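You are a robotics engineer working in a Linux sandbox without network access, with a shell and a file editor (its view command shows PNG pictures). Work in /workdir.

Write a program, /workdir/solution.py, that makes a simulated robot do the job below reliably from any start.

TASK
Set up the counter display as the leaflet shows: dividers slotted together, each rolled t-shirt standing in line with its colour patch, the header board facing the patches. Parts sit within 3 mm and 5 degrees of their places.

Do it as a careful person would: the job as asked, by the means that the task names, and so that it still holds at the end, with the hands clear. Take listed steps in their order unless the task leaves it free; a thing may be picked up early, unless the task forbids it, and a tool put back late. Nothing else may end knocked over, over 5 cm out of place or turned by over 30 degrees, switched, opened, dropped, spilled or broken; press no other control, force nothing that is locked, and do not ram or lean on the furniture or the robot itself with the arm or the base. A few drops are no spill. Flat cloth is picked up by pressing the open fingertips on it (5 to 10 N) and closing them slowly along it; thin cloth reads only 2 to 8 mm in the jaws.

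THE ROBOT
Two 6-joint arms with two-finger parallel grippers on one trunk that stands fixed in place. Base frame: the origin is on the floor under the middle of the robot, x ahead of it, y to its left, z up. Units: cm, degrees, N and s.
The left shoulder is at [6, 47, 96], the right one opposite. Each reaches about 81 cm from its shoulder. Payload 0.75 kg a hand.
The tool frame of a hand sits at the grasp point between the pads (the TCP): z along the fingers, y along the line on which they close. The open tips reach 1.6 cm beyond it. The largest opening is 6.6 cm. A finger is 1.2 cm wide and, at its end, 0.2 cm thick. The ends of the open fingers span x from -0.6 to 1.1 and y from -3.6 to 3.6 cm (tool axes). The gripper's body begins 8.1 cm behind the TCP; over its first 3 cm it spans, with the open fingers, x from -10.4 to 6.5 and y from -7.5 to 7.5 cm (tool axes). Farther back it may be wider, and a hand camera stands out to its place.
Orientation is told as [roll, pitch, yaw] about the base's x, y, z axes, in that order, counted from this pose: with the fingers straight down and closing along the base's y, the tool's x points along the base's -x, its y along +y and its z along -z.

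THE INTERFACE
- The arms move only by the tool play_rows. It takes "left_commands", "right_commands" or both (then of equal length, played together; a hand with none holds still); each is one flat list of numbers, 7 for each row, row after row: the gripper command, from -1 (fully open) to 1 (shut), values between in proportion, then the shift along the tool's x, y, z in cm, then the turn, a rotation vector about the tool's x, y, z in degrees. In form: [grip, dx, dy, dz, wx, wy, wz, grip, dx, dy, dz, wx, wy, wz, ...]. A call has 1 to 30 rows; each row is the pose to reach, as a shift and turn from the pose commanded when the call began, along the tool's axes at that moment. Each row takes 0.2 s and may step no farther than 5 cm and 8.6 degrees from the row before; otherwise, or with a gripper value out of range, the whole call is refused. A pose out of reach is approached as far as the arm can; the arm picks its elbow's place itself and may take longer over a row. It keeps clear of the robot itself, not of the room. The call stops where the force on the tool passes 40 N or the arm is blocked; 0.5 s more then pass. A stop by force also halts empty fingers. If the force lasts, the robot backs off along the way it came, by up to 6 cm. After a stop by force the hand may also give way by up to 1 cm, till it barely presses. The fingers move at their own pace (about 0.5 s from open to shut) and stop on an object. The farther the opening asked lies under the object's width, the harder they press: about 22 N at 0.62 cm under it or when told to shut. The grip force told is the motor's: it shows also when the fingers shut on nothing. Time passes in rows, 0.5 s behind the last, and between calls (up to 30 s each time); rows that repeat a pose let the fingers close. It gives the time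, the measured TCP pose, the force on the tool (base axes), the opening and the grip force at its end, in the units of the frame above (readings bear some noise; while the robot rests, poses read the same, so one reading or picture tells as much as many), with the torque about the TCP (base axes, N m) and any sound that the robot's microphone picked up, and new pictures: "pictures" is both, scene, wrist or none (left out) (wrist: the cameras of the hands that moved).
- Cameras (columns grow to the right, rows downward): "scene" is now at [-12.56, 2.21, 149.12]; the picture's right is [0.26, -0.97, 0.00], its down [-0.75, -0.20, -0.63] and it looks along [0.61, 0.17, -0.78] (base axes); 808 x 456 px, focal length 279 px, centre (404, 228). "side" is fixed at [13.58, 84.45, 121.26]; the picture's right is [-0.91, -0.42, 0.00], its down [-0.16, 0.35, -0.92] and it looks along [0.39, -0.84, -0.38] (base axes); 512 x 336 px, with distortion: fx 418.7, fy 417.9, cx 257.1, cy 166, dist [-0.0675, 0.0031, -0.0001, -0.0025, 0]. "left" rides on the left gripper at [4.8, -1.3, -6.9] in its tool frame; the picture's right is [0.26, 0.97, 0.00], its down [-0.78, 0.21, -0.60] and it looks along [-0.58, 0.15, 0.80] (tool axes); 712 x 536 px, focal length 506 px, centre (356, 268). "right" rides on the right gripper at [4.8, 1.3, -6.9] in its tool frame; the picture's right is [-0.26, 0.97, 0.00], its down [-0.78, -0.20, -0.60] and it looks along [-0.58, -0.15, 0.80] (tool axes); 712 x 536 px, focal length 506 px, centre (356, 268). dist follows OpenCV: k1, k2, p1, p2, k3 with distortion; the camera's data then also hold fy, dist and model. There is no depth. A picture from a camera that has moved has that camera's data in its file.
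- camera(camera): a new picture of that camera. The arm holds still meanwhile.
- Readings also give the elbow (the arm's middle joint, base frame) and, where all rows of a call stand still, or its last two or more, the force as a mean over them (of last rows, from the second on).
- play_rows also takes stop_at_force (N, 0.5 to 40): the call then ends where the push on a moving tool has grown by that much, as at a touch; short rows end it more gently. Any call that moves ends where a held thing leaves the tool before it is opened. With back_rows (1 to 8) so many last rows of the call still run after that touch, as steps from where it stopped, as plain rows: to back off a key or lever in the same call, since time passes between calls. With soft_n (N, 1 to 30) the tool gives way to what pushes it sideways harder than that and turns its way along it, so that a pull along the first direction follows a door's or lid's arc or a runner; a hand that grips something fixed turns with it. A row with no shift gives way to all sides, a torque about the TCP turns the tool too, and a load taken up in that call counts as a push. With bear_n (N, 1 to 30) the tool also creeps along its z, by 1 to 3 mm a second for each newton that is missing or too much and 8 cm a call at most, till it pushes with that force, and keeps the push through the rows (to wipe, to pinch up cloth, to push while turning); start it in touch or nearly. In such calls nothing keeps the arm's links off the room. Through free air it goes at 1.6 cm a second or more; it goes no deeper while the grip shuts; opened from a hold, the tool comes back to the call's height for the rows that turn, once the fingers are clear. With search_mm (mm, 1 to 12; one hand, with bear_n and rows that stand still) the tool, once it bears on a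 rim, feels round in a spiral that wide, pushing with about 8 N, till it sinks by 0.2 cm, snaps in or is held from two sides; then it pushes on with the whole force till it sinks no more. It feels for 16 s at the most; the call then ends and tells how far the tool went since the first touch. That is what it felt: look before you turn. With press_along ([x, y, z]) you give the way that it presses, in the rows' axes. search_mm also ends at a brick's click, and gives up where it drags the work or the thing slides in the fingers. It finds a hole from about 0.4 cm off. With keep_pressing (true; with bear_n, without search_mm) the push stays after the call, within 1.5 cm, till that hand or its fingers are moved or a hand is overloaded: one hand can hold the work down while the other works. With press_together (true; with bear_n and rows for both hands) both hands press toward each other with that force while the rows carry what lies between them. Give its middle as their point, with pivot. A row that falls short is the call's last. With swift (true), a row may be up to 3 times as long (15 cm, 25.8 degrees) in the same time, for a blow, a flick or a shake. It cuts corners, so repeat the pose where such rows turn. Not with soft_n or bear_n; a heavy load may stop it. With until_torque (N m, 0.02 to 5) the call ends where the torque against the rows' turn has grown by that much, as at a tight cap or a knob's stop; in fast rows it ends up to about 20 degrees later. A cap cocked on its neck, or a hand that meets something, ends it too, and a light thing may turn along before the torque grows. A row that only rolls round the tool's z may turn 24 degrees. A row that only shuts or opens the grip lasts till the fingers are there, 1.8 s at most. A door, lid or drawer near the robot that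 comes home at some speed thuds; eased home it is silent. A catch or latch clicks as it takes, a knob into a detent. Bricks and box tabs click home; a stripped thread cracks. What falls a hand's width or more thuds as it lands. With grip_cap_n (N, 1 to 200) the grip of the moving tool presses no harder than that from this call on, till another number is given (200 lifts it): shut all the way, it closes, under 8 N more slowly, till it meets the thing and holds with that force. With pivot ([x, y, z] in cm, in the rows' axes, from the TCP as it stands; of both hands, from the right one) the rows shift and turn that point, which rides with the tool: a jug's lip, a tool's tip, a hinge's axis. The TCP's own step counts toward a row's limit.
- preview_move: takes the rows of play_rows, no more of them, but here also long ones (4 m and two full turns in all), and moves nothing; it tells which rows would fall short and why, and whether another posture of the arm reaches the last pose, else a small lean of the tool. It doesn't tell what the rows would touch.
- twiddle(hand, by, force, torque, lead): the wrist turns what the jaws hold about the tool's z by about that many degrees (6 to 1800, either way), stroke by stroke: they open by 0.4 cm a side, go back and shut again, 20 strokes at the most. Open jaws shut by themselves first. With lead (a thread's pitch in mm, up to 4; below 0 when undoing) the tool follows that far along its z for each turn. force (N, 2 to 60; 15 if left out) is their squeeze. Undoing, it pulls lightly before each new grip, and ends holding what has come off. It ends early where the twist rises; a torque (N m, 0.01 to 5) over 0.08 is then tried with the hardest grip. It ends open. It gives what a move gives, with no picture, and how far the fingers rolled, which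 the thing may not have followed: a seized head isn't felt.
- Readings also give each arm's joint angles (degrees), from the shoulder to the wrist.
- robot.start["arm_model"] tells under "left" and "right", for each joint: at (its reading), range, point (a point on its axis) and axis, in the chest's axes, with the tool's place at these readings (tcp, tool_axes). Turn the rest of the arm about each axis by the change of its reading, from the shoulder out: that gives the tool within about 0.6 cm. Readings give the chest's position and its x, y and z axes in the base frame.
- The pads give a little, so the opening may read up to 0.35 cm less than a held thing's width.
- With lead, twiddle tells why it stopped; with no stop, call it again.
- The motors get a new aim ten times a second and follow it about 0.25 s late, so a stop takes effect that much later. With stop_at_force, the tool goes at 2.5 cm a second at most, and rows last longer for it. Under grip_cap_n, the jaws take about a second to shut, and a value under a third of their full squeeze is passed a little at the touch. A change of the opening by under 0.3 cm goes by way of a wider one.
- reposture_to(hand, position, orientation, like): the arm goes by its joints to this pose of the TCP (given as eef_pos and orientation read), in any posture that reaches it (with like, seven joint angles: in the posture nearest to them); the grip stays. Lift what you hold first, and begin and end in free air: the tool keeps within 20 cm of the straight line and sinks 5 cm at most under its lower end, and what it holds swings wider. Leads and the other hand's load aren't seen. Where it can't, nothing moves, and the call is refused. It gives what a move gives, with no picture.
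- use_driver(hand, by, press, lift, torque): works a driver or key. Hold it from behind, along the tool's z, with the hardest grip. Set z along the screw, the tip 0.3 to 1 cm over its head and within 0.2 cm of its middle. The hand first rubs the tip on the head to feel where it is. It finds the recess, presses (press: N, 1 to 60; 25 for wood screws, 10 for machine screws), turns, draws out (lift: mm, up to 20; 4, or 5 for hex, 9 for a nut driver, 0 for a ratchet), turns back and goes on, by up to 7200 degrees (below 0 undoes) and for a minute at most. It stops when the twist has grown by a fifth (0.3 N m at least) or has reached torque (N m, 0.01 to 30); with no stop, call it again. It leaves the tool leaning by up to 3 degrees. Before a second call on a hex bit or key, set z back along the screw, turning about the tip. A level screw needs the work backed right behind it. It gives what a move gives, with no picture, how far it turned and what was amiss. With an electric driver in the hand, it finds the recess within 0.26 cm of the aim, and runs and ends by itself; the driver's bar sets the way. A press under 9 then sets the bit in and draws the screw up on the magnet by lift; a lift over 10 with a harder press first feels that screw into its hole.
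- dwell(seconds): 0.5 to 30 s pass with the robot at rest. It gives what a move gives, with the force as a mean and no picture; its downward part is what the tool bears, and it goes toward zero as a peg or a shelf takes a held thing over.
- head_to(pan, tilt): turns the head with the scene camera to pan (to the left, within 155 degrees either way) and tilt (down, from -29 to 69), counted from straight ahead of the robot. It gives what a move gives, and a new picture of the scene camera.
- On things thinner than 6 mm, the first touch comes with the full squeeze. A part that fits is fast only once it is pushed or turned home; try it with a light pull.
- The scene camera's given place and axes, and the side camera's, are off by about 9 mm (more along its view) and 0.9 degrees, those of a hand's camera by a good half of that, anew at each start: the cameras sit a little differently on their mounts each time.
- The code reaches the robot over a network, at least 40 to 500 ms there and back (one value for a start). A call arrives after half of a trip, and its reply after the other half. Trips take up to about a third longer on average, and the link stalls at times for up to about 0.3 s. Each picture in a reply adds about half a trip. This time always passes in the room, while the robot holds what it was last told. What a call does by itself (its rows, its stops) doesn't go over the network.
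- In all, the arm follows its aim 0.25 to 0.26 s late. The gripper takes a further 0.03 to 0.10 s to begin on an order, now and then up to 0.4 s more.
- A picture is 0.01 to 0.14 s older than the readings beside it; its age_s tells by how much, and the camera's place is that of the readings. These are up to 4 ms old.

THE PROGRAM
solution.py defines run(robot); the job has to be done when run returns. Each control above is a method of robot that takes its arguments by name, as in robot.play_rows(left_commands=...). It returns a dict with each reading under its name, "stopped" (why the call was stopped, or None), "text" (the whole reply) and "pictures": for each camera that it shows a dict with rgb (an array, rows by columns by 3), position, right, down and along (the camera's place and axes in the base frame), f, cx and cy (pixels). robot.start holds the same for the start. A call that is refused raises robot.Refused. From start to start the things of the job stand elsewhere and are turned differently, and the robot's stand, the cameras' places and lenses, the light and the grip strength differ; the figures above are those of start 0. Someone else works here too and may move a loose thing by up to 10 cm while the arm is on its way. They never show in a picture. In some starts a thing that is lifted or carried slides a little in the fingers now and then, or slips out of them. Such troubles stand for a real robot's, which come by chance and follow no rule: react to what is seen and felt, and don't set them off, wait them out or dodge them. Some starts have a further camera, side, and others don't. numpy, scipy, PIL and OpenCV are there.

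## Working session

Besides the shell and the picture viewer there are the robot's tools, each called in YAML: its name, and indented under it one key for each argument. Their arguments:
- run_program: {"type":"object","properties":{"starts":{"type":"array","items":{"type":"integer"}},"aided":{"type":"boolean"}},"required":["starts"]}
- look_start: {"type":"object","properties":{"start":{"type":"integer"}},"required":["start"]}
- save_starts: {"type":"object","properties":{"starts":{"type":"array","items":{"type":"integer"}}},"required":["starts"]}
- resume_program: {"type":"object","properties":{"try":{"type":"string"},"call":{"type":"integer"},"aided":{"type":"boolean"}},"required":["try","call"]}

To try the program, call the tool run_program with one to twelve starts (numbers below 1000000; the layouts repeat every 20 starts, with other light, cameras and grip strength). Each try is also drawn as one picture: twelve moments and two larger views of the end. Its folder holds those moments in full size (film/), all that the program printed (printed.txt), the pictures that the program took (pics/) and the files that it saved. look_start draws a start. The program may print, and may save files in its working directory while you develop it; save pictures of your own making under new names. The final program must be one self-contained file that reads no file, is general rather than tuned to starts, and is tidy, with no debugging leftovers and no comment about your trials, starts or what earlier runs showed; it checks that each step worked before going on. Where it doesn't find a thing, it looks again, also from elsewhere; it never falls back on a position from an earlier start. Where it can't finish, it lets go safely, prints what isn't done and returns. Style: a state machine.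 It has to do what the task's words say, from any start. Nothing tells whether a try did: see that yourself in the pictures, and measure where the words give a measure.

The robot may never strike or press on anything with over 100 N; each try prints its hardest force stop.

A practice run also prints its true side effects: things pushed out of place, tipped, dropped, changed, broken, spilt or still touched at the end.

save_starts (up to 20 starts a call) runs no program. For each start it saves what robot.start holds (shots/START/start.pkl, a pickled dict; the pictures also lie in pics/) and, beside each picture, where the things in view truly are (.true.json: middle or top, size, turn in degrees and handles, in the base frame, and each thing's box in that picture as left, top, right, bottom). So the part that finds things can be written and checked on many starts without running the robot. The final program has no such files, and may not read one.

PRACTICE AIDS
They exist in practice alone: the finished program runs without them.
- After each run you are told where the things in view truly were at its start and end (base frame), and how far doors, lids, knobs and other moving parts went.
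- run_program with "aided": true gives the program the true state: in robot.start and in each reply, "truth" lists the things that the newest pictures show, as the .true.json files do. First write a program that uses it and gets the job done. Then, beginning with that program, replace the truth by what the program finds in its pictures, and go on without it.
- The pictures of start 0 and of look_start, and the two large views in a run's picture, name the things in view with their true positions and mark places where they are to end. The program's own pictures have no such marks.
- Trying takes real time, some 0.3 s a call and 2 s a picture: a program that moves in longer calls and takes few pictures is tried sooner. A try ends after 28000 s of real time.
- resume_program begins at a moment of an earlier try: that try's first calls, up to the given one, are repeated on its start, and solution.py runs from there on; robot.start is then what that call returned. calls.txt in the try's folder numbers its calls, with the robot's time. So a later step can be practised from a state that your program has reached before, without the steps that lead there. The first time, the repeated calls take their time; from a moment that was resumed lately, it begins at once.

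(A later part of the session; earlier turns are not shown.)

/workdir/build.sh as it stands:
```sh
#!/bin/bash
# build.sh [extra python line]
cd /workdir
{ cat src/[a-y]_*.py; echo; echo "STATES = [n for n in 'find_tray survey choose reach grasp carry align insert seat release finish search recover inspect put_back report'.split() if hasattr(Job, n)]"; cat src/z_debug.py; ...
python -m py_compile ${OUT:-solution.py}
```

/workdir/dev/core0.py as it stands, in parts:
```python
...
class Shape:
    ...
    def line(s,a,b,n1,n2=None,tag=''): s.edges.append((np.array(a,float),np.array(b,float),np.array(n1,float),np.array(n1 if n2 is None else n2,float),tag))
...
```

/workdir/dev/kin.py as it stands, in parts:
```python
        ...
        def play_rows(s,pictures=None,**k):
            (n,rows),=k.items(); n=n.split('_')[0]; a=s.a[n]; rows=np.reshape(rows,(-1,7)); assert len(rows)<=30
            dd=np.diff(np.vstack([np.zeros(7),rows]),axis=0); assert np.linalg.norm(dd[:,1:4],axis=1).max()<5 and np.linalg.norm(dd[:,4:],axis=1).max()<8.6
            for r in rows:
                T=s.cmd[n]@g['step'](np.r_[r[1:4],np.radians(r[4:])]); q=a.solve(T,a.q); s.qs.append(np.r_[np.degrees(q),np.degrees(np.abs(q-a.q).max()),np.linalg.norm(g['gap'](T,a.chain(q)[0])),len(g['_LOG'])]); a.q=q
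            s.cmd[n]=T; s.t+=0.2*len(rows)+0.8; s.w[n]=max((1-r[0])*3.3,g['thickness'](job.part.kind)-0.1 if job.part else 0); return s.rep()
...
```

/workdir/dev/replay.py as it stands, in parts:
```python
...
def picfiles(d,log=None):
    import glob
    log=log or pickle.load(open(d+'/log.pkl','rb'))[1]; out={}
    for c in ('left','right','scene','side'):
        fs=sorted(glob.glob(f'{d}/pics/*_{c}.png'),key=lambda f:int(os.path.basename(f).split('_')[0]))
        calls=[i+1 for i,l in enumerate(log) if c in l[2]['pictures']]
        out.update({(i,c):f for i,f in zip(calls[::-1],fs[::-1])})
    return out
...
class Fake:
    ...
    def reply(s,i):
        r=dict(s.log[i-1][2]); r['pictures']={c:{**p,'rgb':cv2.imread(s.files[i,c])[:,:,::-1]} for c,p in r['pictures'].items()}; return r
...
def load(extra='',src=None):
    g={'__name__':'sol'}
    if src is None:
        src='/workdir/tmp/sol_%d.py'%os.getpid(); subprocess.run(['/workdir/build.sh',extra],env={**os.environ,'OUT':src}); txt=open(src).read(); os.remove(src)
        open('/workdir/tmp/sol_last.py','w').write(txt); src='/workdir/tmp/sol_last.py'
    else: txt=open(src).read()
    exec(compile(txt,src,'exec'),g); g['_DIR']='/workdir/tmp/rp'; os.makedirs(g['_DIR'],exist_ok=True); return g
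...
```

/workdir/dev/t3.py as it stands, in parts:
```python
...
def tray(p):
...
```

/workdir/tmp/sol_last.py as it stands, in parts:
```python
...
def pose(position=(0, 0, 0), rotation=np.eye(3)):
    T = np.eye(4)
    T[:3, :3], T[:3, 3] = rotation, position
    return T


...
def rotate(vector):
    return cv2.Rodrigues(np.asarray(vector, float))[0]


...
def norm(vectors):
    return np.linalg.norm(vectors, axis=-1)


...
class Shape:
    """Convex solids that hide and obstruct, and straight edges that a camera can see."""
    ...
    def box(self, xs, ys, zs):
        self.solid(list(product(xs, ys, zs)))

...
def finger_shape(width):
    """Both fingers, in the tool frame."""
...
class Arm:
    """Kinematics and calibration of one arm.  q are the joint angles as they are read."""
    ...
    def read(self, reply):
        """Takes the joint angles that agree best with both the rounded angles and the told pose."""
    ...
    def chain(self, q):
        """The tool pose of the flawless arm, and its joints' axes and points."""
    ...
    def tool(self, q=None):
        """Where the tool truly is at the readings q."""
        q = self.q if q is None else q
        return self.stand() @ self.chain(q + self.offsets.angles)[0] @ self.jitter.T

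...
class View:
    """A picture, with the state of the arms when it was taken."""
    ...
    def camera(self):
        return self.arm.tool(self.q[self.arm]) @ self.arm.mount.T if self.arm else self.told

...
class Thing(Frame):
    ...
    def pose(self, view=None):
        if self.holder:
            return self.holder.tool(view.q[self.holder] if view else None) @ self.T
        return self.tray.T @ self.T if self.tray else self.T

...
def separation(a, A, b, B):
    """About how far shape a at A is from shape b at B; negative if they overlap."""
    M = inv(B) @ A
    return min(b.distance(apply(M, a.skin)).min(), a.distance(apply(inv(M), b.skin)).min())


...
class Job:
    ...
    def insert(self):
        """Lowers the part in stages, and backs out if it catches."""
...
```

```bash
cd /workdir && cat > dev/armgap.py <<'E'
"""Least distance between the two arms after each call of recorded runs."""
import sys; sys.path.insert(0,'/workdir/dev')
from replay import *
g=load(); globals().update({k:v for k,v in g.items() if not k.startswith('__')})
fore=Shape(); fore.box((-4,4),(-4,4),(-3,33))
def shapes(a):
    T,ax,pt=a.chain(a.q); z=pt[4]-pt[2]; z/=norm(z); x=np.cross(ax[2],z); x/=norm(x)
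    return [('f',finger_shape(6.6),T),('b',a.body,T),('a',fore,pose(pt[2],np.c_[x,np.cross(z,x),z]))]
for d in sys.argv[1:]:
    start,log=pickle.load(open(d+'/log.pkl','rb')); A=[Arm(n,start) for n in ('left','right')]; out=[]
    for i,(n,k,r) in enumerate(log):
        if 'left_eef_pos' not in r: continue
        for a in A: a.read(r)
        if norm(A[0].tool()[:3,3]-A[1].tool()[:3,3])>45: continue
        m=min((separation(s,S,t,T),p+q) for p,s,S in shapes(A[0]) for q,t,T in shapes(A[1]))
        out.append((i+1,m,A[0].tool()[:3,3],A[1].tool()[:3,3],r['left_contact_force'],r['right_contact_force']))
    print(d)
    for o in out:
        if o[1][0]<5: print('  ',o[0],'%.1f %s'%o[1],*o[2:])
E
python dev/armgap.py runs/010_start36 runs/010_start44 | cut -c1-150;  python dev/armgap.py runs/011_start6 | head -20 | cut -c1-150
```

```text
runs/010_start36
   8 3.0 bb [38.    2.69 97.62] [ 32.18 -12.59 102.88] [-0.7, 0.1, -1.5] [0.1, 1.5, 0.2]
   72 4.5 bb [36.04  4.06 97.08] [ 30.42 -13.76 102.36] [0.6, 0.6, 0.0] [0.2, -0.1, 0.8]
   133 4.3 ab [46.73 -0.75 88.64] [ 30.34 -13.71 102.44] [-3.1, 4.8, 0.9] [0.0, 1.1, 0.7]
   151 3.9 ab [43.03 -0.7  88.98] [ 30.35 -13.7  102.4 ] [-0.8, 1.7, -0.5] [-0.2, 0.3, -0.6]
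   152 3.8 ab [43.03 -0.69 89.01] [ 30.35 -13.7  102.4 ] [-1.2, 2.2, -0.4] [0.2, -0.4, 0.6]
   157 4.3 bb [36.04  3.91 97.2 ] [ 30.35 -13.7  102.4 ] [-1.3, 1.4, -1.3] [-0.1, 0.6, -0.2]
   212 4.5 ab [38.03  1.34 91.3 ] [ 30.33 -13.55 102.25] [0.7, -1.0, 0.0] [-1.1, -0.6, 0.2]
   247 3.1 bf [39.33 -8.63 89.33] [ 30.32 -13.65 102.3 ] [1.0, -2.4, -0.3] [0.0, -0.2, 0.9]
   426 4.5 bb [35.94  3.95 97.11] [ 30.38 -13.72 102.3 ] [-1.2, 1.3, -0.1] [0.9, 0.4, 0.5]
   458 4.4 bb [36.05  4.18 97.11] [ 30.24 -13.65 102.47] [0.2, 0.7, -0.6] [-0.4, 0.8, 1.0]
runs/010_start44
   8 4.2 bb [34.3   3.52 96.73] [ 29.21 -13.26 101.87] [0.0, -1.0, 0.3] [0.4, 0.8, 0.0]
   73 3.8 bb [36.43  3.61 96.67] [ 30.41 -13.39 102.75] [-0.6, 1.4, -1.7] [0.6, 0.5, -0.8]
   135 4.7 ab [46.75 -0.62 88.96] [ 30.32 -13.41 102.84] [-4.1, 5.7, -0.7] [0.4, -0.5, -0.3]
   150 4.3 ab [42.98 -0.86 88.71] [ 30.32 -13.41 102.85] [-0.8, -0.5, -0.5] [0.4, -0.6, -0.2]
   151 4.3 ab [42.99 -0.87 88.73] [ 30.32 -13.41 102.85] [0.7, 0.1, -0.2] [0.3, -0.5, 0.3]
   156 3.9 bb [36.54  3.4  97.12] [ 30.32 -13.41 102.85] [1.5, -1.7, 0.4] [0.1, -0.3, -0.3]
   211 4.6 ab [38.05  0.92 91.42] [ 30.4  -13.23 102.63] [1.0, -1.2, -0.1] [1.2, 1.4, 0.5]
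   246 3.4 bf [39.54 -8.4  89.56] [ 30.31 -13.46 102.66] [-1.3, 0.9, -0.1] [-0.4, -0.3, -0.5]
   249 4.9 bf [ 41.78 -12.61  85.5 ] [ 30.33 -13.49 102.68] [0.6, -2.5, -0.7] [0.5, -0.4, 0.5]
   408 3.8 bb [36.37  3.55 96.98] [ 30.38 -13.4  102.8 ] [-0.5, 0.5, 0.2] [-0.5, -0.2, 0.3]
   424 3.8 bb [36.4   3.51 97.01] [ 30.36 -13.29 102.83] [1.6, -2.5, 0.9] [-1.9, 0.9, 0.9]
   448 4.0 bb [36.48  3.6  97.11] [ 30.26 -13.24 102.67] [1.6, -1.8, 1.0] [-0.9, 0.0, -0.3]
   472 3.9 bb [36.42  3.51 97.08] [ 30.29 -13.36 102.78] [0.5, -2.7, 1.3] [1.3, 0.4, 1.0]
   496 3.9 bb [36.39  3.58 97.04] [ 30.27 -13.33 102.78] [0.0, -0.4, 0.0] [0.8, 0.5, 0.6]
   520 3.9 bb [36.26  3.62 97.09] [ 30.32 -13.37 102.77] [-1.5, 1.3, 0.2] [0.6, 0.7, 0.2]
runs/011_start6
   8 4.2 bb [34.19  2.33 98.32] [ 28.78 -14.5  103.61] [-0.7, 1.1, -1.4] [-0.4, 0.5, -1.0]
   94 1.9 bf [39.16 -9.77 90.16] [ 30.9  -13.15 102.55] [0.0, 0.3, -0.2] [-0.6, -0.1, -0.3]
   95 4.3 bf [ 41.18 -13.73  83.97] [ 30.92 -13.13 102.58] [-2.0, 4.9, 0.6] [-0.8, 0.0, -0.4]
   96 4.4 bf [ 41.19 -13.79  84.02] [ 30.92 -13.13 102.58] [-1.4, 1.2, -0.5] [-0.3, -0.8, -0.2]
   97 4.2 bf [ 41.38 -13.48  86.09] [ 30.92 -13.13 102.59] [-0.2, 2.3, -0.6] [-0.8, -1.2, -0.1]
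   98 0.5 bf [ 40.91 -13.56  92.7 ] [ 30.95 -13.15 102.6 ] [4.4, -6.9, 0.0] [-0.5, -0.7, -0.7]
   99 0.7 bf [ 40.97 -13.52  92.52] [ 30.95 -13.15 102.6 ] [3.4, -6.6, -0.2] [-0.6, 0.0, -1.1]
   100 -0.1 bf [ 34.75 -12.68  92.68] [ 28.86 -11.92 102.51] [17.9, -5.9, -2.0] [-13.8, 1.6, 2.2]
   101 0.0 bf [ 34.65 -12.65  92.66] [ 28.75 -11.86 102.51] [17.8, -6.3, -0.7] [-14.1, 0.9, 1.4]
   102 0.5 bf [ 32.13 -13.84  93.35] [ 32.62 -14.88 102.25] [0.8, -1.9, 0.2] [1.4, 2.4, 0.9]
   103 0.2 bf [ 31.65 -14.05  93.33] [ 32.32 -14.64 102.24] [0.7, -2.0, 0.5] [0.0, -0.2, -0.5]
   104 0.2 bf [ 31.66 -14.05  93.33] [ 32.34 -14.64 102.26] [1.2, -2.0, 1.7] [-0.9, 2.0, -1.5]
   105 -0.1 bf [ 31.6  -13.89  93.39] [ 32.18 -14.55 107.19] [-1.1, 4.1, -0.3] [-0.7, 0.6, -0.1]
   106 -1.6 bf [ 29.78 -17.57  93.06] [ 32.27 -14.61 107.21] [-3.0, 6.5, -0.8] [0.1, -0.8, 1.9]
   107 -0.9 bf [ 29.95 -16.84  91.41] [ 32.3  -14.6  107.24] [0.9, 0.4, -1.7] [-0.4, 0.0, 0.0]
   127 -1.7 bf [ 26.29 -20.16  91.06] [ 34.94 -17.42 102.59] [-5.5, -1.4, -5.8] [3.2, -0.1, 3.3]
   128 -1.6 bf [ 26.59 -20.43  91.09] [ 34.82 -17.26 102.6 ] [-4.1, 5.5, -2.9] [-0.2, -1.1, 3.2]
   129 -1.6 bf [ 27.8  -18.32  89.04] [ 34.63 -17.02 102.56] [2.8, -7.9, -1.8] [1.0, 1.1, 0.4]
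   131 -0.6 bf [ 33.71 -19.38  94.13] [ 34.52 -16.8  102.82] [-1.7, 3.3, 1.4] [-0.4, 0.8, 2.0]
```

```bash
cd /workdir && cat > tmp/slips.py <<'E'
import pickle,sys,re,glob,os,numpy as np
for d in sorted(glob.glob('runs/0*')):
    if not os.path.exists(d+'/log.pkl') or d.startswith('runs/011'): continue
    start,log=pickle.load(open(d+'/log.pkl','rb'))
    n=0
    for i,(nm,k,r) in enumerate(log):
        if r.get('stopped'):
            h='left' if 'left_commands' in k else 'right'
            print(d,i+1,r['stopped'][:70],log[i-1][2].get(h+'_eef_pos'),r.get(h+'_eef_pos'),log[i-1][2].get(h+'_width'))
    print(d,len(log))
E
python tmp/slips.py | cut -c1-220; grep -v " look\|settle" runs/010_start44/trace.txt | tail -32 | cut -c1-200
```

```text
493 choose -> search t=1855 w 6.60
517 check header board [65.12 36.37 75.42] 0.75 1983
517 search -> choose t=1991 w 6.60
517 SETBACK header board at (7.8, 0.0) in the tray there is no way to bring it there
517 choose -> search t=1991 w 6.60
541 check header board [65.13 36.37 75.42] 0.75 1956
541 search -> choose t=2124 w 6.60
541 SETBACK header board at (7.8, 0.0) in the tray there is no way to bring it there
541 choose -> search t=2124 w 6.60
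541 search -> choose t=2124 w 6.60
541 choose -> finish t=2124 w 6.60
541 finish -> report t=2124 w 6.60
541 report -> None t=2124 w 6.60
541 end tr [51.48 4.08 75.23] 0.02
541 end lo [53.97 4.17 75.83] -0.02
541 end lo [48.63 4.15 75.82] -0.02
541 end sh [51.27 9.34 75.80] 89.92
541 end sh [51.28 4.04 75.80] 89.96
541 end sh [51.25 -1.21 75.80] 90.29
541 end t-2 [51.34 1.43 75.84] 39.94
541 end t-1 [46.10 6.79 75.84] 40.04
541 end t-3 [45.97 -3.88 75.85] 39.85
541 end t-3 [56.58 -3.84 75.81] 39.89
541 end t-0 [51.29 12.06 75.82] -29.95
541 end t-3 [51.35 -3.87 75.84] 49.72
541 end t-2 [56.54 1.43 75.80] 39.91
541 end t-0 [45.95 12.00 75.83] 50.11
541 end t-1 [56.43 6.75 75.80] -79.87
541 end t-1 [51.39 6.83 75.84] 40.07
541 end t-2 [45.87 1.62 75.85] 50.01
541 end t-0 [56.71 11.98 75.81] -29.96
541 end he [65.13 36.37 75.42] 0.63Traceback (most recent call last):
  File "/workdir/tmp/slips.py", line 4, in <module>
    start,log=pickle.load(open(d+'/log.pkl','rb'))
    ^^^^^^^^^
ValueError: too many values to unpack (expected 2)
```

```bash
cd /workdir && cat > solution.py <<'E'
def run(robot):
    def go(*rows):
        r = robot.play_rows(left_commands=[float(v) for row in rows for v in [-1, *row, 0, 0, 0]])
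        print(r['left_eef_pos'], r['stopped'], [l for l in r['text'].split('\n') if 'reach' in l or 'command' in l])
    go((0, 0, 0))
    go(*[(-2 * i, 0, 0) for i in range(1, 23)])
    go((0, 0, 0), (0, 0, 0))
    go((2, 0, 0), (2, 0, 0))
    go((2, 0, 0), (2, 0, 0))
    go((2, 0, 0), (2, 0, 0))
E
ls runs/011_start2 runs/011_start2/ov | head -60 | tr '\n' ' '
```

```text
runs/011_start2: calls.txt film film.png log.pkl ov pics printed.txt solution.py st trace.txt  runs/011_start2/ov: 006.jpg 007.jpg 008.jpg 009.jpg 011.jpg 012.jpg 013.jpg 014.jpg 016.jpg 017.jpg 018.jpg 019.jpg 020.jpg 021.jpg 022.jpg 023.jpg 025.jpg 033.jpg 041.jpg 049.jpg 057.jpg 066.jpg 074.jpg 082.jpg 091.jpg 101.jpg 109.jpg 117.jpg 127.jpg 137.jpg 138.jpg 139.jpg 141.jpg 142.jpg 143.jpg 144.jpg 145.jpg 147.jpg 148.jpg 150.jpg 151.jpg 152.jpg 153.jpg 154.jpg 155.jpg 156.jpg 157.jpg 
```

run_program:
  starts: [0]

```text
start 0: the program ran to its end; ended at 8 s after 6 calls; force stops 0; side effects: none; picture: runs/012_start0/film.png
truly, at the start (base frame, cm): long divider middle [43.7, 33.0, 78.0], turned -90.0 degrees; long divider middle [59.3, 33.0, 78.0], turned -90.0 degrees; short divider middle [38.5, 33.0, 78.0], turned -90.0 degrees; short divider middle [48.9, 33.0, 78.0], turned -90.0 degrees; short divider middle [54.1, 33.0, 78.0], turned -90.0 degrees; header board middle [64.5, 33.0, 83.4], turned -90.0 degrees; rolled pink t-shirt middle [61.5, -29.1, 79.7], turned -115.0 degrees; rolled pink t-shirt middle [61.5, -13.5, 79.7], turned -90.0 degrees; rolled pink t-shirt middle [61.5, -21.3, 79.7], turned -65.0 degrees; rolled yellow t-shirt middle [61.5, -36.9, 79.7], turned -40.0 degrees; rolled yellow t-shirt middle [41.5, -13.5, 79.7], turned -140.0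 degrees; rolled yellow t-shirt middle [51.5, -29.1, 79.7], turned -115.0 degrees; rolled green t-shirt middle [41.5, -36.9, 79.7], turned -90.0 degrees; rolled green t-shirt middle [41.5, -29.1, 79.7], turned -65.0 degrees; rolled green t-shirt middle [51.5, -36.9, 79.7], turned -40.0 degrees; rolled blue t-shirt middle [41.5, -21.3, 79.7], turned -140.0 degrees
truly, at the end (base frame, cm): long divider middle [43.7, 33.0, 78.0], turned -90.0 degrees; long divider middle [59.3, 33.0, 78.0], turned -90.0 degrees; short divider middle [38.5, 33.0, 78.0], turned -90.0 degrees; short divider middle [48.9, 33.0, 78.0], turned -90.0 degrees; short divider middle [54.1, 33.0, 78.0], turned -90.0 degrees; header board middle [64.5, 33.0, 83.4], turned -90.0 degrees; rolled pink t-shirt middle [61.5, -29.1, 79.7], turned -115.0 degrees; rolled pink t-shirt middle [61.5, -13.5, 79.7], turned -90.0 degrees; rolled pink t-shirt middle [61.5, -21.3, 79.7], turned -65.0 degrees; rolled yellow t-shirt middle [61.5, -36.9, 79.7], turned -40.0 degrees; rolled yellow t-shirt middle [41.5, -13.5, 79.7], turned -140.0 degrees; rolled yellow t-shirt middle [51.5, -29.1, 79.7], turned -115.0 degrees; rolled green t-shirt middle [41.5, -36.9, 79.7], turned -90.0 degrees; rolled green t-shirt middle [41.5, -29.1, 79.7], turned -65.0 degrees; rolled green t-shirt middle [51.5, -36.9, 79.7], turned -40.0 degrees; rolled blue t-shirt middle [41.5, -21.3, 79.7], turned -140.0 degrees
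[31.51, 16.1, 105.64] None []
[48.08, 15.83, 105.4] None ['left hand out of reach, approached as far as the arm can: row 9 (row 9: the arm is stretched; short by 1.3 cm and 0.0 degrees)']
[48.09, 15.83, 105.43] None []
[46.6, 15.9, 104.4] None []
[44.54, 15.72, 104.61] None []
[42.61, 15.82, 104.87] None []
```

```bash
cd /workdir && ./build.sh; sed -i "s/start,log=pickle.load(open(d+'\/log.pkl','rb'))/o=pickle.load(open(d+'\/log.pkl','rb'))\n    if len(o)!=2: continue\n    start,log=o/" tmp/slips.py; python tmp/slips.py 2>&1 | cut -c1-220; cat tmp/mont.py; grep " look" runs/011_start2/trace.txt | tail -18 | cut -c1-30 | tr '\n' ';'
```

```text
Traceback (most recent call last):
  File "/workdir/tmp/slips.py", line 8, in <module>
    for i,(nm,k,r) in enumerate(log):
          ^^^^^^^^
ValueError: too many values to unpack (expected 3)
import sys,cv2,numpy as np,os
# mont.py out cols scale rot files...
out=sys.argv[1]; cols=int(sys.argv[2]); sc=float(sys.argv[3]); rot=int(sys.argv[4])
ims=[]
for f in sys.argv[5:]:
    im=cv2.imread(f)
    if rot: im=cv2.rotate(im,cv2.ROTATE_180)
    im=cv2.resize(im,None,fx=sc,fy=sc,interpolation=cv2.INTER_AREA if sc<1 else cv2.INTER_CUBIC)
    cv2.putText(im,os.path.basename(f)[:-4],(5,16),0,.55,(0,0,255),2)
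    ims.append(im)
H=max(i.shape[0] for i in ims);W=max(i.shape[1] for i in ims)
ims=[cv2.copyMakeBorder(i,0,H-i.shape[0],0,W-i.shape[1],0) for i in ims]
while len(ims)%cols: ims.append(np.zeros_like(ims[0]))
cv2.imwrite(out,np.vstack([np.hstack(ims[i:i+cols]) for i in range(0,len(ims),cols)]))
139  look 139 l cam 0.00 tr:0.;141  look 141 l cam 0.01 tr:0.;142  look 142 l cam 0.00 tr:0.;143  look 143 l cam 0.00 tr:0.;144  look 144 l cam 0.01 tr:0.;145  look 145 l cam 0.00 tr:0.;147  look 147 l cam 0.00 tr:1.;148  look 148 l cam 0.00 tr:0.;150  look 150 r cam 0.02 tr:0.;151  look 151 r cam 0.01 tr:0.;152  look 152 r cam 0.00 tr:0.;153  look 153 r cam 0.01 tr:0.;154  look 154 r cam 0.01 tr:0.;155  look 155 r cam 0.00 tr:0.;156  look 156 r cam 0.00 tr:0.;157  look 157 r cam 0.00 tr:0.;159  look 159 r cam 0.01 tr:0.;160  look 160 r cam 0.00 tr:0.;
```

```bash
cd /workdir && sed -i "s/    n=0/    if len(log[0])!=3: continue/" tmp/slips.py; python tmp/slips.py 2>&1 | cut -c1-200 | awk '{ if (NF>2) print; else printf "%s ",$0 } END {print ""}'; python tmp/mont.py tmp/m.jpg 3 0.75 0 runs/011_start2/ov/{141,142,143}.jpg runs/011_start2/ov/{153,154,155}.jpg runs/011_start8/ov/$(ls runs/011_start8/ov | tail -16 | head -1) runs/011_start7/ov/$(ls runs/011_start7/ov | tail -16 | head -1) runs/011_start7/ov/$(ls runs/011_start7/ov | tail -15 | head -1)
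```

```text
runs/007_start0 92 runs/008_start0 440 runs/008_start1 115 runs/008_start2 112 runs/008_start3 111 runs/009_start24 381 runs/009_start25 387 runs/009_start26 383 runs/009_start27 379 runs/009_start28 356 runs/009_start29 292 runs/009_start30 53 runs/009_start32 399 runs/009_start33 408 runs/009_start34 314 runs/009_start35 407 runs/010_start36 463 runs/010_start37 390 stopped in row 8 (right hand): the held thing left the tool; the comma [51.07, -13.94, 85.6] [50.97, -13.67, 94.95] 4.27
runs/010_start37 511 runs/010_start38 453 runs/010_start39 451 runs/010_start41 478 runs/010_start42 458 runs/010_start43 472 runs/010_start44 418 stopped in row 5 (left hand): the held thing left the tool; the comman [64.79, 37.81, 93.93] [64.15, 37.74, 97.8] 0.22
runs/010_start44 541 
```

View /workdir/tmp/m.jpg

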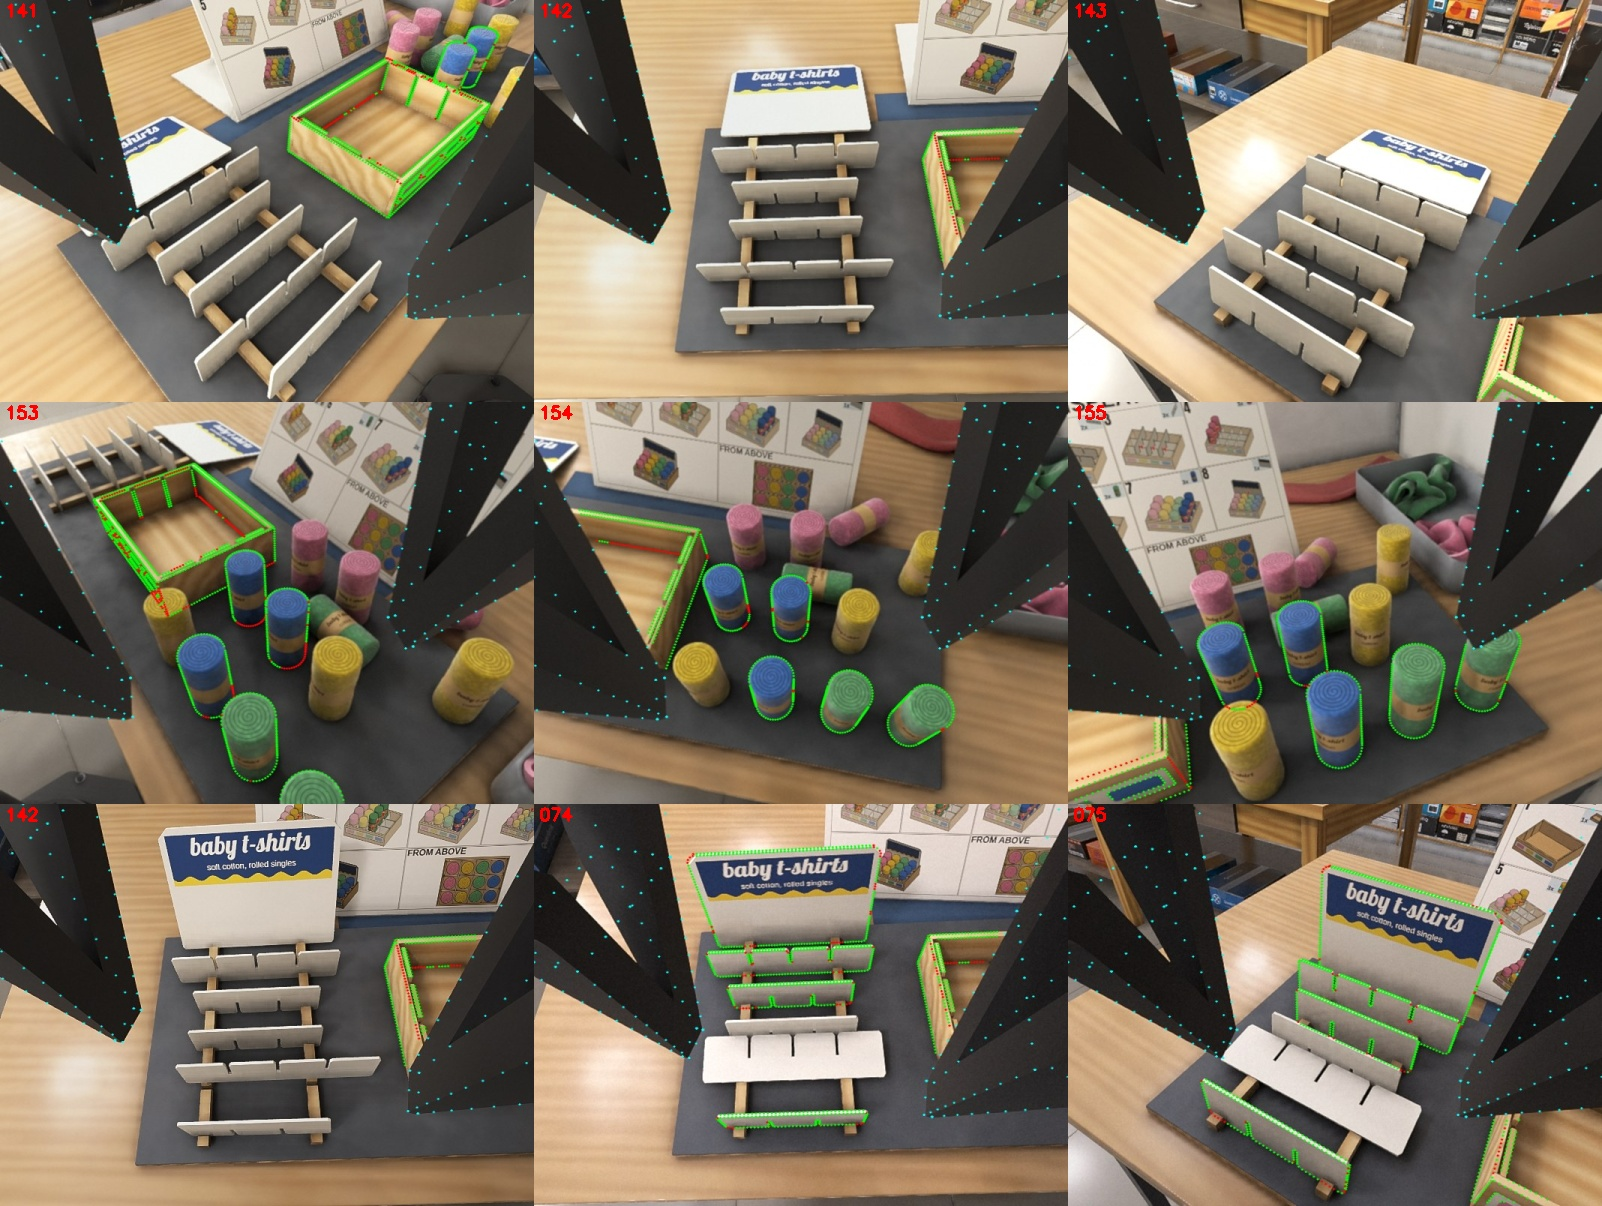

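```bash
cd /workdir && cat dev/slides.py; python dev/slides.py runs/010_* runs/009_* 2>&1 | cut -c1-250 | head -70; for d in runs/009_start{28,29,30,31,34}; do echo $d; tail -3 $d/printed.txt | cut -c1-200; done
```

```text
import re,glob,sys,numpy as np
np.set_printoptions(precision=2,suppress=True)
for f in sorted(glob.glob('runs/'+sys.argv[1]+'/trace.txt')):
    L=open(f).read().split('\n'); out=[]; n=0
    for i,l in enumerate(L):
        if '== plan' in l: plan=l; n+=1
        if 'SETBACK' in l: out.append('   '+l[:130])
        if ' look ' in l and '*' in l:
            v=re.findall(r'\[([^\]]*)\]',l)
            if v:
                d=np.array(v[-1].split(),float)
                if np.linalg.norm(d[:3])>0.3 or np.linalg.norm(d[3:])>2: out.append(f"   {l[:4]} tilt {plan.split('tilt ')[1].split()[0]} {re.search(r'\S+\*\S+',l).group()} {d} prev: {L[i-1][4:20]}")
    print(f[5:-10],n,'moves'); print('\n'.join(out))
runs/009_start28
calls 356 done 9 cpu 178
runs/009_start29
Refused: row 1 steps farther than a row can; nothing moved

calls 292 done 11 cpu 136
runs/009_start30
calls 53 done 0 cpu 110
runs/009_start31
runs/009_start34
Refused: row 1 steps farther than a row can; nothing moved

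calls 314 done 11 cpu 138
```

```bash
cd /workdir && python dev/slides.py '010_*' | cut -c1-170; python dev/slides.py '009_*' | cut -c1-170
```

```text
010_start36 21 moves
   403 SETBACK t-shirt at (-5.5, -7.9) in the tray it is 0.24 cm and 0.2 degrees off
010_start37 22 moves
   221 SETBACK t-shirt at (5.1, 7.9) in the tray it is 0.24 cm and 0.6 degrees off
   358  tilt 32 t-2*:0.77/57 [ 0.19  0.    0.27 -0.   -0.22  0.01] prev:   settle [-0.09 
   391 SETBACK t-shirt at (5.1, -7.9) in the tray stopped in row 8 (right hand): the held thing left the tool; the commanded pose is 
010_start38 20 moves

010_start39 20 moves
   134  tilt 25 sh*:0.84/91 [ 0.97 -0.    0.4   0.01  9.11  0.21] prev: carry -> align t
   251  tilt 36 t-1*:0.99/88 [-0.27  0.04 -0.17 -0.01 -0.67  0.01] prev: carry -> align t
   364  tilt 28 t-3*:0.94/85 [-0.14 -0.02  0.31 -0.1  -0.5   0.06] prev: carry -> align t
010_start41 21 moves
   338 SETBACK t-shirt at (-0.2, -2.6) in the tray it is 0.24 cm and 0.1 degrees off
   445 SETBACK header board at (7.8, 0.0) in the tray the part catches on its way in
   451  tilt 65 he*:0.92/110 [ 0.28 -0.04 -0.19  0.1   1.15 -0.11] prev:   settle [0.02 0
   452 SETBACK header board at (7.8, 0.0) in the tray the part catches on its way in
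010_start42 20 moves
    53  tilt 45 lo*:0.88/205 [ 2.13 -0.01  1.03 -0.08  5.    0.02] prev: carry -> align t
010_start43 21 moves
   265 SETBACK t-shirt at (5.1, 2.6) in the tray it is 0.28 cm and 0.4 degrees off
010_start44 20 moves
    86  tilt 10 sh*:0.84/157 [ 0.12 -0.01  0.7  -0.17  0.36  0.21] prev: carry -> align t
   419 SETBACK header board at (7.8, 0.0) in the tray stopped in row 5 (left hand): the held thing left the tool; the commanded pose 
   445 SETBACK header board at (7.8, 0.0) in the tray there is no way to bring it there
   469 SETBACK header board at (7.8, 0.0) in the tray there is no way to bring it there
   493 SETBACK header board at (7.8, 0.0) in the tray there is no way to bring it there
   517 SETBACK header board at (7.8, 0.0) in the tray there is no way to bring it there
   541 SETBACK header board at (7.8, 0.0) in the tray there is no way to bring it there
009_start24 19 moves
    57  tilt 45 lo*:0.88/206 [ 0.48  0.02  0.12 -0.11  2.93  0.44] prev: carry -> align t
   162  tilt 20 t-0*:0.83/86 [ 0.1   0.01  0.66  0.01 -0.15 -0.  ] prev: carry -> align t
   237  tilt 36 t-1*:0.94/36 [ 0.09 -0.    0.34 -0.01 -0.88  0.01] prev: down 4.37 True t
   273  tilt 32 t-1*:0.97/32 [ 0.29  0.    0.46  0.01 -0.25 -0.01] prev: down 4.37 True t
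   302  tilt 32 t-2*:0.93/87 [ 0.76 -0.01  1.19  0.    0.6  -0.  ] prev: carry -> align t
009_start25 19 moves

009_start26 16 moves
    41  tilt 30 lo*:0.94/172 [ 0.2   0.02  0.   -0.34  2.28  0.11] prev:   settle [-0.02 
    43  tilt 30 lo*:0.95/149 [ 0.34  0.02 -0.11 -0.3   5.66 -0.07] prev: down 4.67 True t
    52  tilt 30 lo*:0.94/148 [ 0.15  0.01 -0.06 -0.15  2.76  0.03] prev: down 4.67 True t
   372  tilt 40 t-2*:0.92/87 [ 0.93 -0.03 -1.    0.18 10.49  0.01] prev: insert -> align 
   381  tilt 40 t-2*:0.85/88 [ 0.97 -0.04 -1.85  0.26 15.57 -0.06] prev: insert -> align 
009_start27 19 moves

009_start28 16 moves
   149  tilt 12 t-0*:0.98/81 [-0.09  0.    0.41  0.01  0.68 -0.  ] prev: carry -> align t
   186  tilt 16 t-0*:0.94/80 [-0.06  0.05  0.32 -0.39 -0.01  0.11] prev: carry -> align t
   221  tilt 28 t-0*:0.95/84 [ 0.22  0.02  0.29 -0.07  0.45  0.04] prev: carry -> align t
009_start29 14 moves
   201  tilt 8 t-0*:0.88/84 [ 0.3   0.01 -0.04 -0.01  0.89 -0.  ] prev: carry -> align t
   290  tilt 40 t-2*:0.84/58 [-0.24  0.05  0.31 -0.34 -2.46  0.27] prev:  look 289 l cam 
009_start30 0 moves

009_start32 21 moves
   349  tilt 20 t-3*:0.94/87 [ 0.2   0.    0.33 -0.13  0.42  0.05] prev: carry -> align t
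009_start33 21 moves
   125  tilt 25 sh*:0.91/91 [ 0.44  0.    0.15 -0.07  3.83 -0.08] prev: carry -> align t
   287  tilt 40 t-2*:0.87/82 [ 0.26 -0.02 -0.2  -0.1   0.24  0.08] prev: carry -> align t
009_start34 15 moves
   105  tilt 25 sh*:0.80/138 [ 0.07 -0.01  0.58 -0.28 -2.94 -0.4 ] prev: carry -> align t
   115  tilt 25 sh*:0.67/51 [ 0.17  0.01 -0.14 -0.09  2.74 -0.  ] prev: down 3.17 True t
009_start35 21 moves
```

```bash
cd /workdir && ls runs/011_start2/pics | tail -8; python - <<'E'
import sys; sys.path.insert(0,'dev')
from replay import *
f=picfiles('runs/011_start2')
a=cv2.rotate(cv2.imread(f[154,'right']),cv2.ROTATE_180)[100:450,150:560]
b=cv2.imread('start0/pics/000_scene.png')[90:200,390:520]
cv2.imwrite('tmp/m.jpg',np.hstack([cv2.resize(a,None,fx=2.4,fy=2.4,interpolation=cv2.INTER_CUBIC),cv2.resize(cv2.rotate(cv2.imread(f[152,'right']),cv2.ROTATE_180)[0:350,330:712],None,fx=2.4,fy=2.4,interpolation=cv2.INTER_CUBIC)]))
E
```

```text
207_right.json
207_right.png
208_right.json
208_right.png
210_right.json
210_right.png
212_right.json
212_right.png
```

View /workdir/tmp/m.jpg

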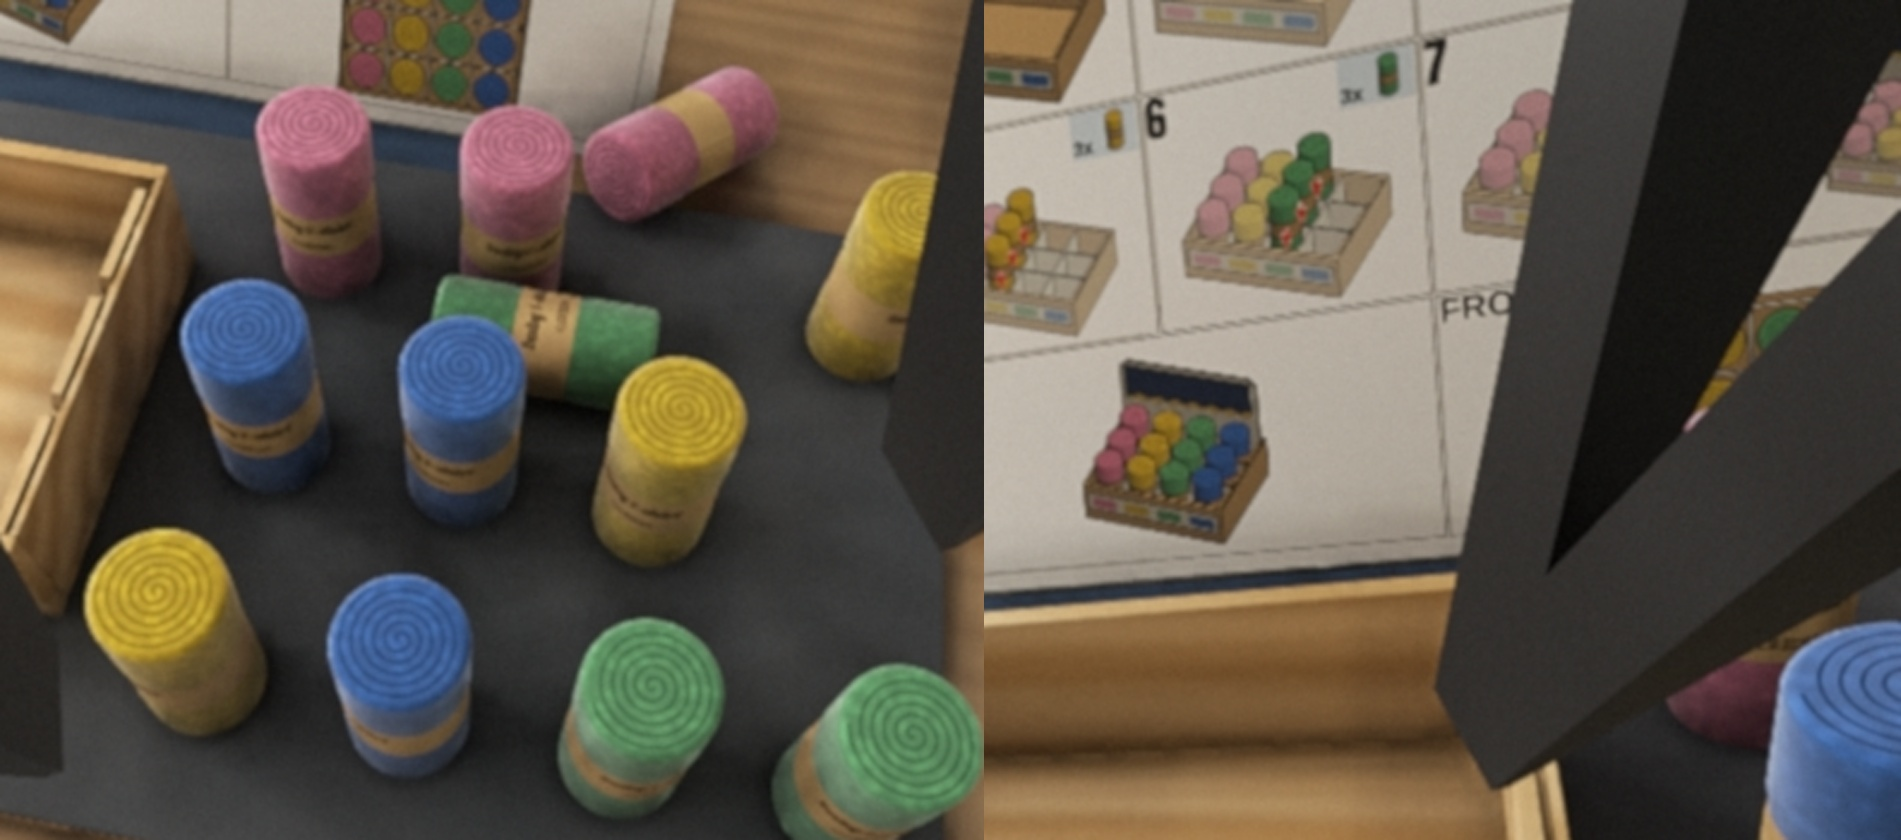

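```bash
cd /workdir && cat dev/v4.py; ls runs/011_start2/st | tail -3; python - <<'E'
import sys; sys.path.insert(0,'dev')
from replay import *
f=picfiles('runs/011_start2')
ims=[]
for k in [(142,'left'),(141,'left'),(154,'right'),(155,'right')]:
    im=cv2.imread(f[k])
    for x in range(0,712,50): cv2.line(im,(x,0),(x,535),(0,255,255) if x%100 else (0,0,255),1); cv2.putText(im,str(x),(x+2,12),0,.4,(255,255,255),1)
    for y in range(0,536,50): cv2.line(im,(0,y),(711,y),(0,255,255) if y%100 else (0,0,255),1); cv2.putText(im,str(y),(2,y+12),0,.4,(255,255,255),1)
    ims.append(cv2.addWeighted(im,.5,cv2.imread(f[k]),.5,0))
cv2.imwrite('tmp/m.jpg',np.vstack([np.hstack(ims[:2]),np.hstack(ims[2:])]))
E
```

```text
import sys,glob,time; sys.path.insert(0,'/workdir/dev')
from replay import *
g=load(); globals().update({k:v for k,v in g.items() if not k.startswith('__')})
for f in sorted(glob.glob('runs/010_start44/st/*.pkl')):
    job,state=g['_load'](f,None)
    if state=='choose' and sum(bool(t.tray) for t in job.world.things)==1: break
part=[t for t in job.world.things if t.kind=='long divider' and not t.tray][0]
pl=job.planner; arm=job.arms[0]; target=job.tray.T@job.places[1].T; obst=pl.resting(part); rows=[]
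turns=[np.eye(4),turn(Z,180)]
for cost,grip in grips(part.kind):
    p=apply(grip,PADS)
    if p[1]<3: continue
    a,_=pl.stance(arm,[part.pose()@t for t in turns],grip,2.6,2.7,obst)
    if a==np.inf: continue
    b,_=pl.stance(arm,[target@t for t in turns],grip,1.1,7,obst)
    rows.append((cost+a+b,cost,a,b,np.degrees(np.arccos(-grip[2,2])),p[1],5.6-p[2],separation(arm.body,grip,part.shape,np.eye(4))))
print(np.array(sorted(rows)[:14]))
import cProfile,pstats
job,state=g['_load'](sorted(glob.glob('runs/010_start44/st/*.pkl'))[14],None); print(state)
for p,q in zip(job.places,sum(leaflet(),[])): p.aim=q.aim
cProfile.run('job.choose()','tmp/prof'); pstats.Stats('tmp/prof').sort_stats('cumtime').print_stats(14)
108.pkl
116.pkl
124.pkl
```

View /workdir/tmp/m.jpg

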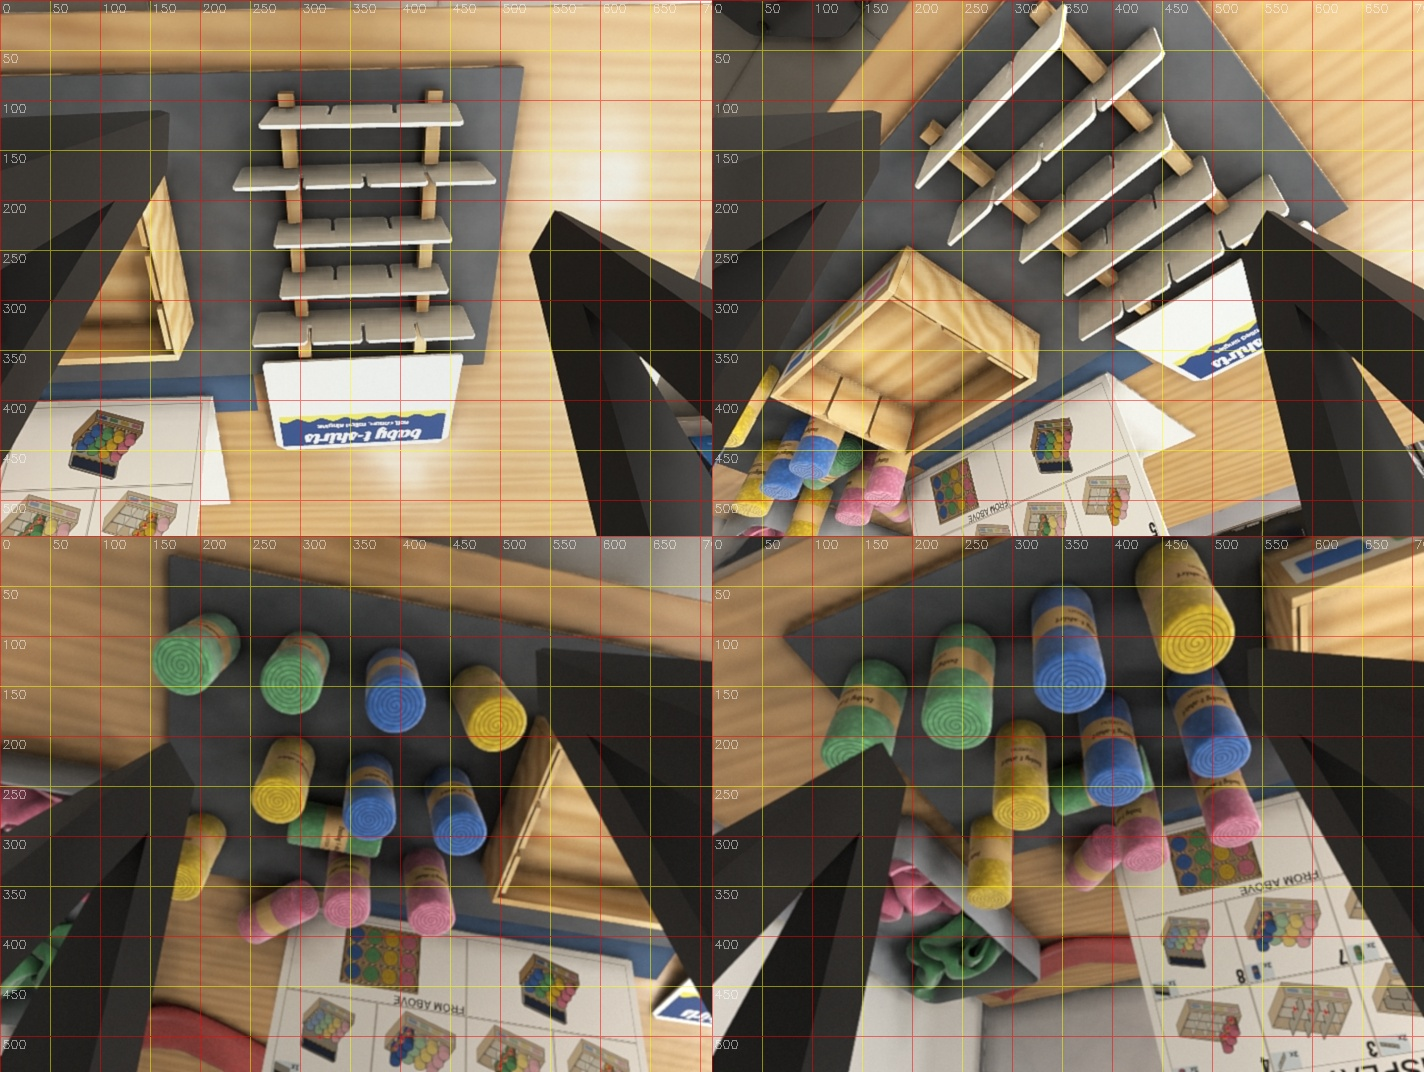

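```bash
cd /workdir && cat > dev/st.py <<'E'
"""Helpers: a saved state of a run with the current code, and the run's views."""
import sys,glob,time; sys.path.insert(0,'/workdir/dev')
from replay import *
g=load(); globals().update({k:v for k,v in g.items() if not k.startswith('__')}); G=g
def state(d,call=None):
    fs=sorted(glob.glob(d+'/st/*.pkl')); f=[f for f in fs if call is None or int(f[-7:-4])<=call][-1]
    job,s=g['_load'](f,None)
    for p in job.places:
        if not hasattr(p,'aim'): p.aim=p.T
    return job
def views(d,job,lo,hi=10**6):
    fk=Fake(d); out=[]
    for (i,c) in sorted(fk.files):
        if lo<=i<=hi and c in('left','right'):
            r=fk.reply(i)
            for a in job.arms: a.read(r)
            v=View(r['pictures'][c],job.arms[c=='right'],job.arms); v.call=i; out.append(v)
    return out
E
python - <<'E'
import sys; sys.path.insert(0,'dev')
from st import *
d='runs/011_start2'; job=state(d); V={v.call:v for v in views(d,job,137)}
print(job.tray.T[:3,3])
def hit(c,p,axis,val):
    v=V[c]; C=v.camera(); r=C[:3,:3]@np.r_[(np.array(p)-v.centre)/v.f,1]; return C[:3,3]+r*(val-C[axis,3])/r[axis]
a=hit(142,(213,396),2,74.8); print(a,hit(141,(397,375),2,74.8),hit(142,(197,535),1,a[1]),hit(141,(453,535),1,a[1]))
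print('mat',hit(142,(522,66),2,75.2),hit(142,(484,364),2,75.2),hit(154,(168,22),2,75.2),hit(155,(72,100),2,75.2))
for y in (-22,-23,-24,-25): print(y,hit(155,(405,330),1,y),hit(155,(460,535),1,y),hit(154,(290,420),1,y),hit(154,(262,535),1,y))
print('bin',[hit(155,p,2,z) for p in ((328,435),(205,280)) for z in (80,83)], hit(154,(130,245),2,81))
print('table front',hit(142,(300,8),2,74.8),hit(154,(600,38),2,74.8))
E
```

```text
[51.82  3.96 75.12]
[70.94 15.75 74.8 ] [71.48 15.78 74.8 ] [77.28 15.75 87.64] [79.13 15.75 90.78]
mat [35.91 46.74 75.2 ] [67.69 46.91 75.2 ] [ 36.04 -40.91  75.2 ] [ 35.79 -40.65  75.2 ]
-22 [ 51.1  -22.    91.36] [ 58.36 -22.   102.01] [-175.42  -22.    311.84] [-82.17 -22.   189.8 ]
-23 [ 55.97 -23.    88.06] [ 64.54 -23.   100.62] [-114.08  -23.    254.65] [-48.63 -23.   169.  ]
-24 [ 60.85 -24.    84.77] [ 70.72 -24.    99.24] [-52.74 -24.   197.46] [-15.09 -24.   148.19]
-25 [ 65.72 -25.    81.47] [ 76.9  -25.    97.85] [  8.6  -25.   140.27] [ 18.45 -25.   127.39]
bin [array([ 88.62, -42.99,  80.  ]), array([ 82.09, -40.31,  83.  ]), array([ 52.37, -39.57,  80.  ]), array([ 49.5 , -37.23,  83.  ])] [ 53.84 -42.29  81.  ]
table front [31.29 28.39 74.8 ] [30.97 -6.37 74.8 ]
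```

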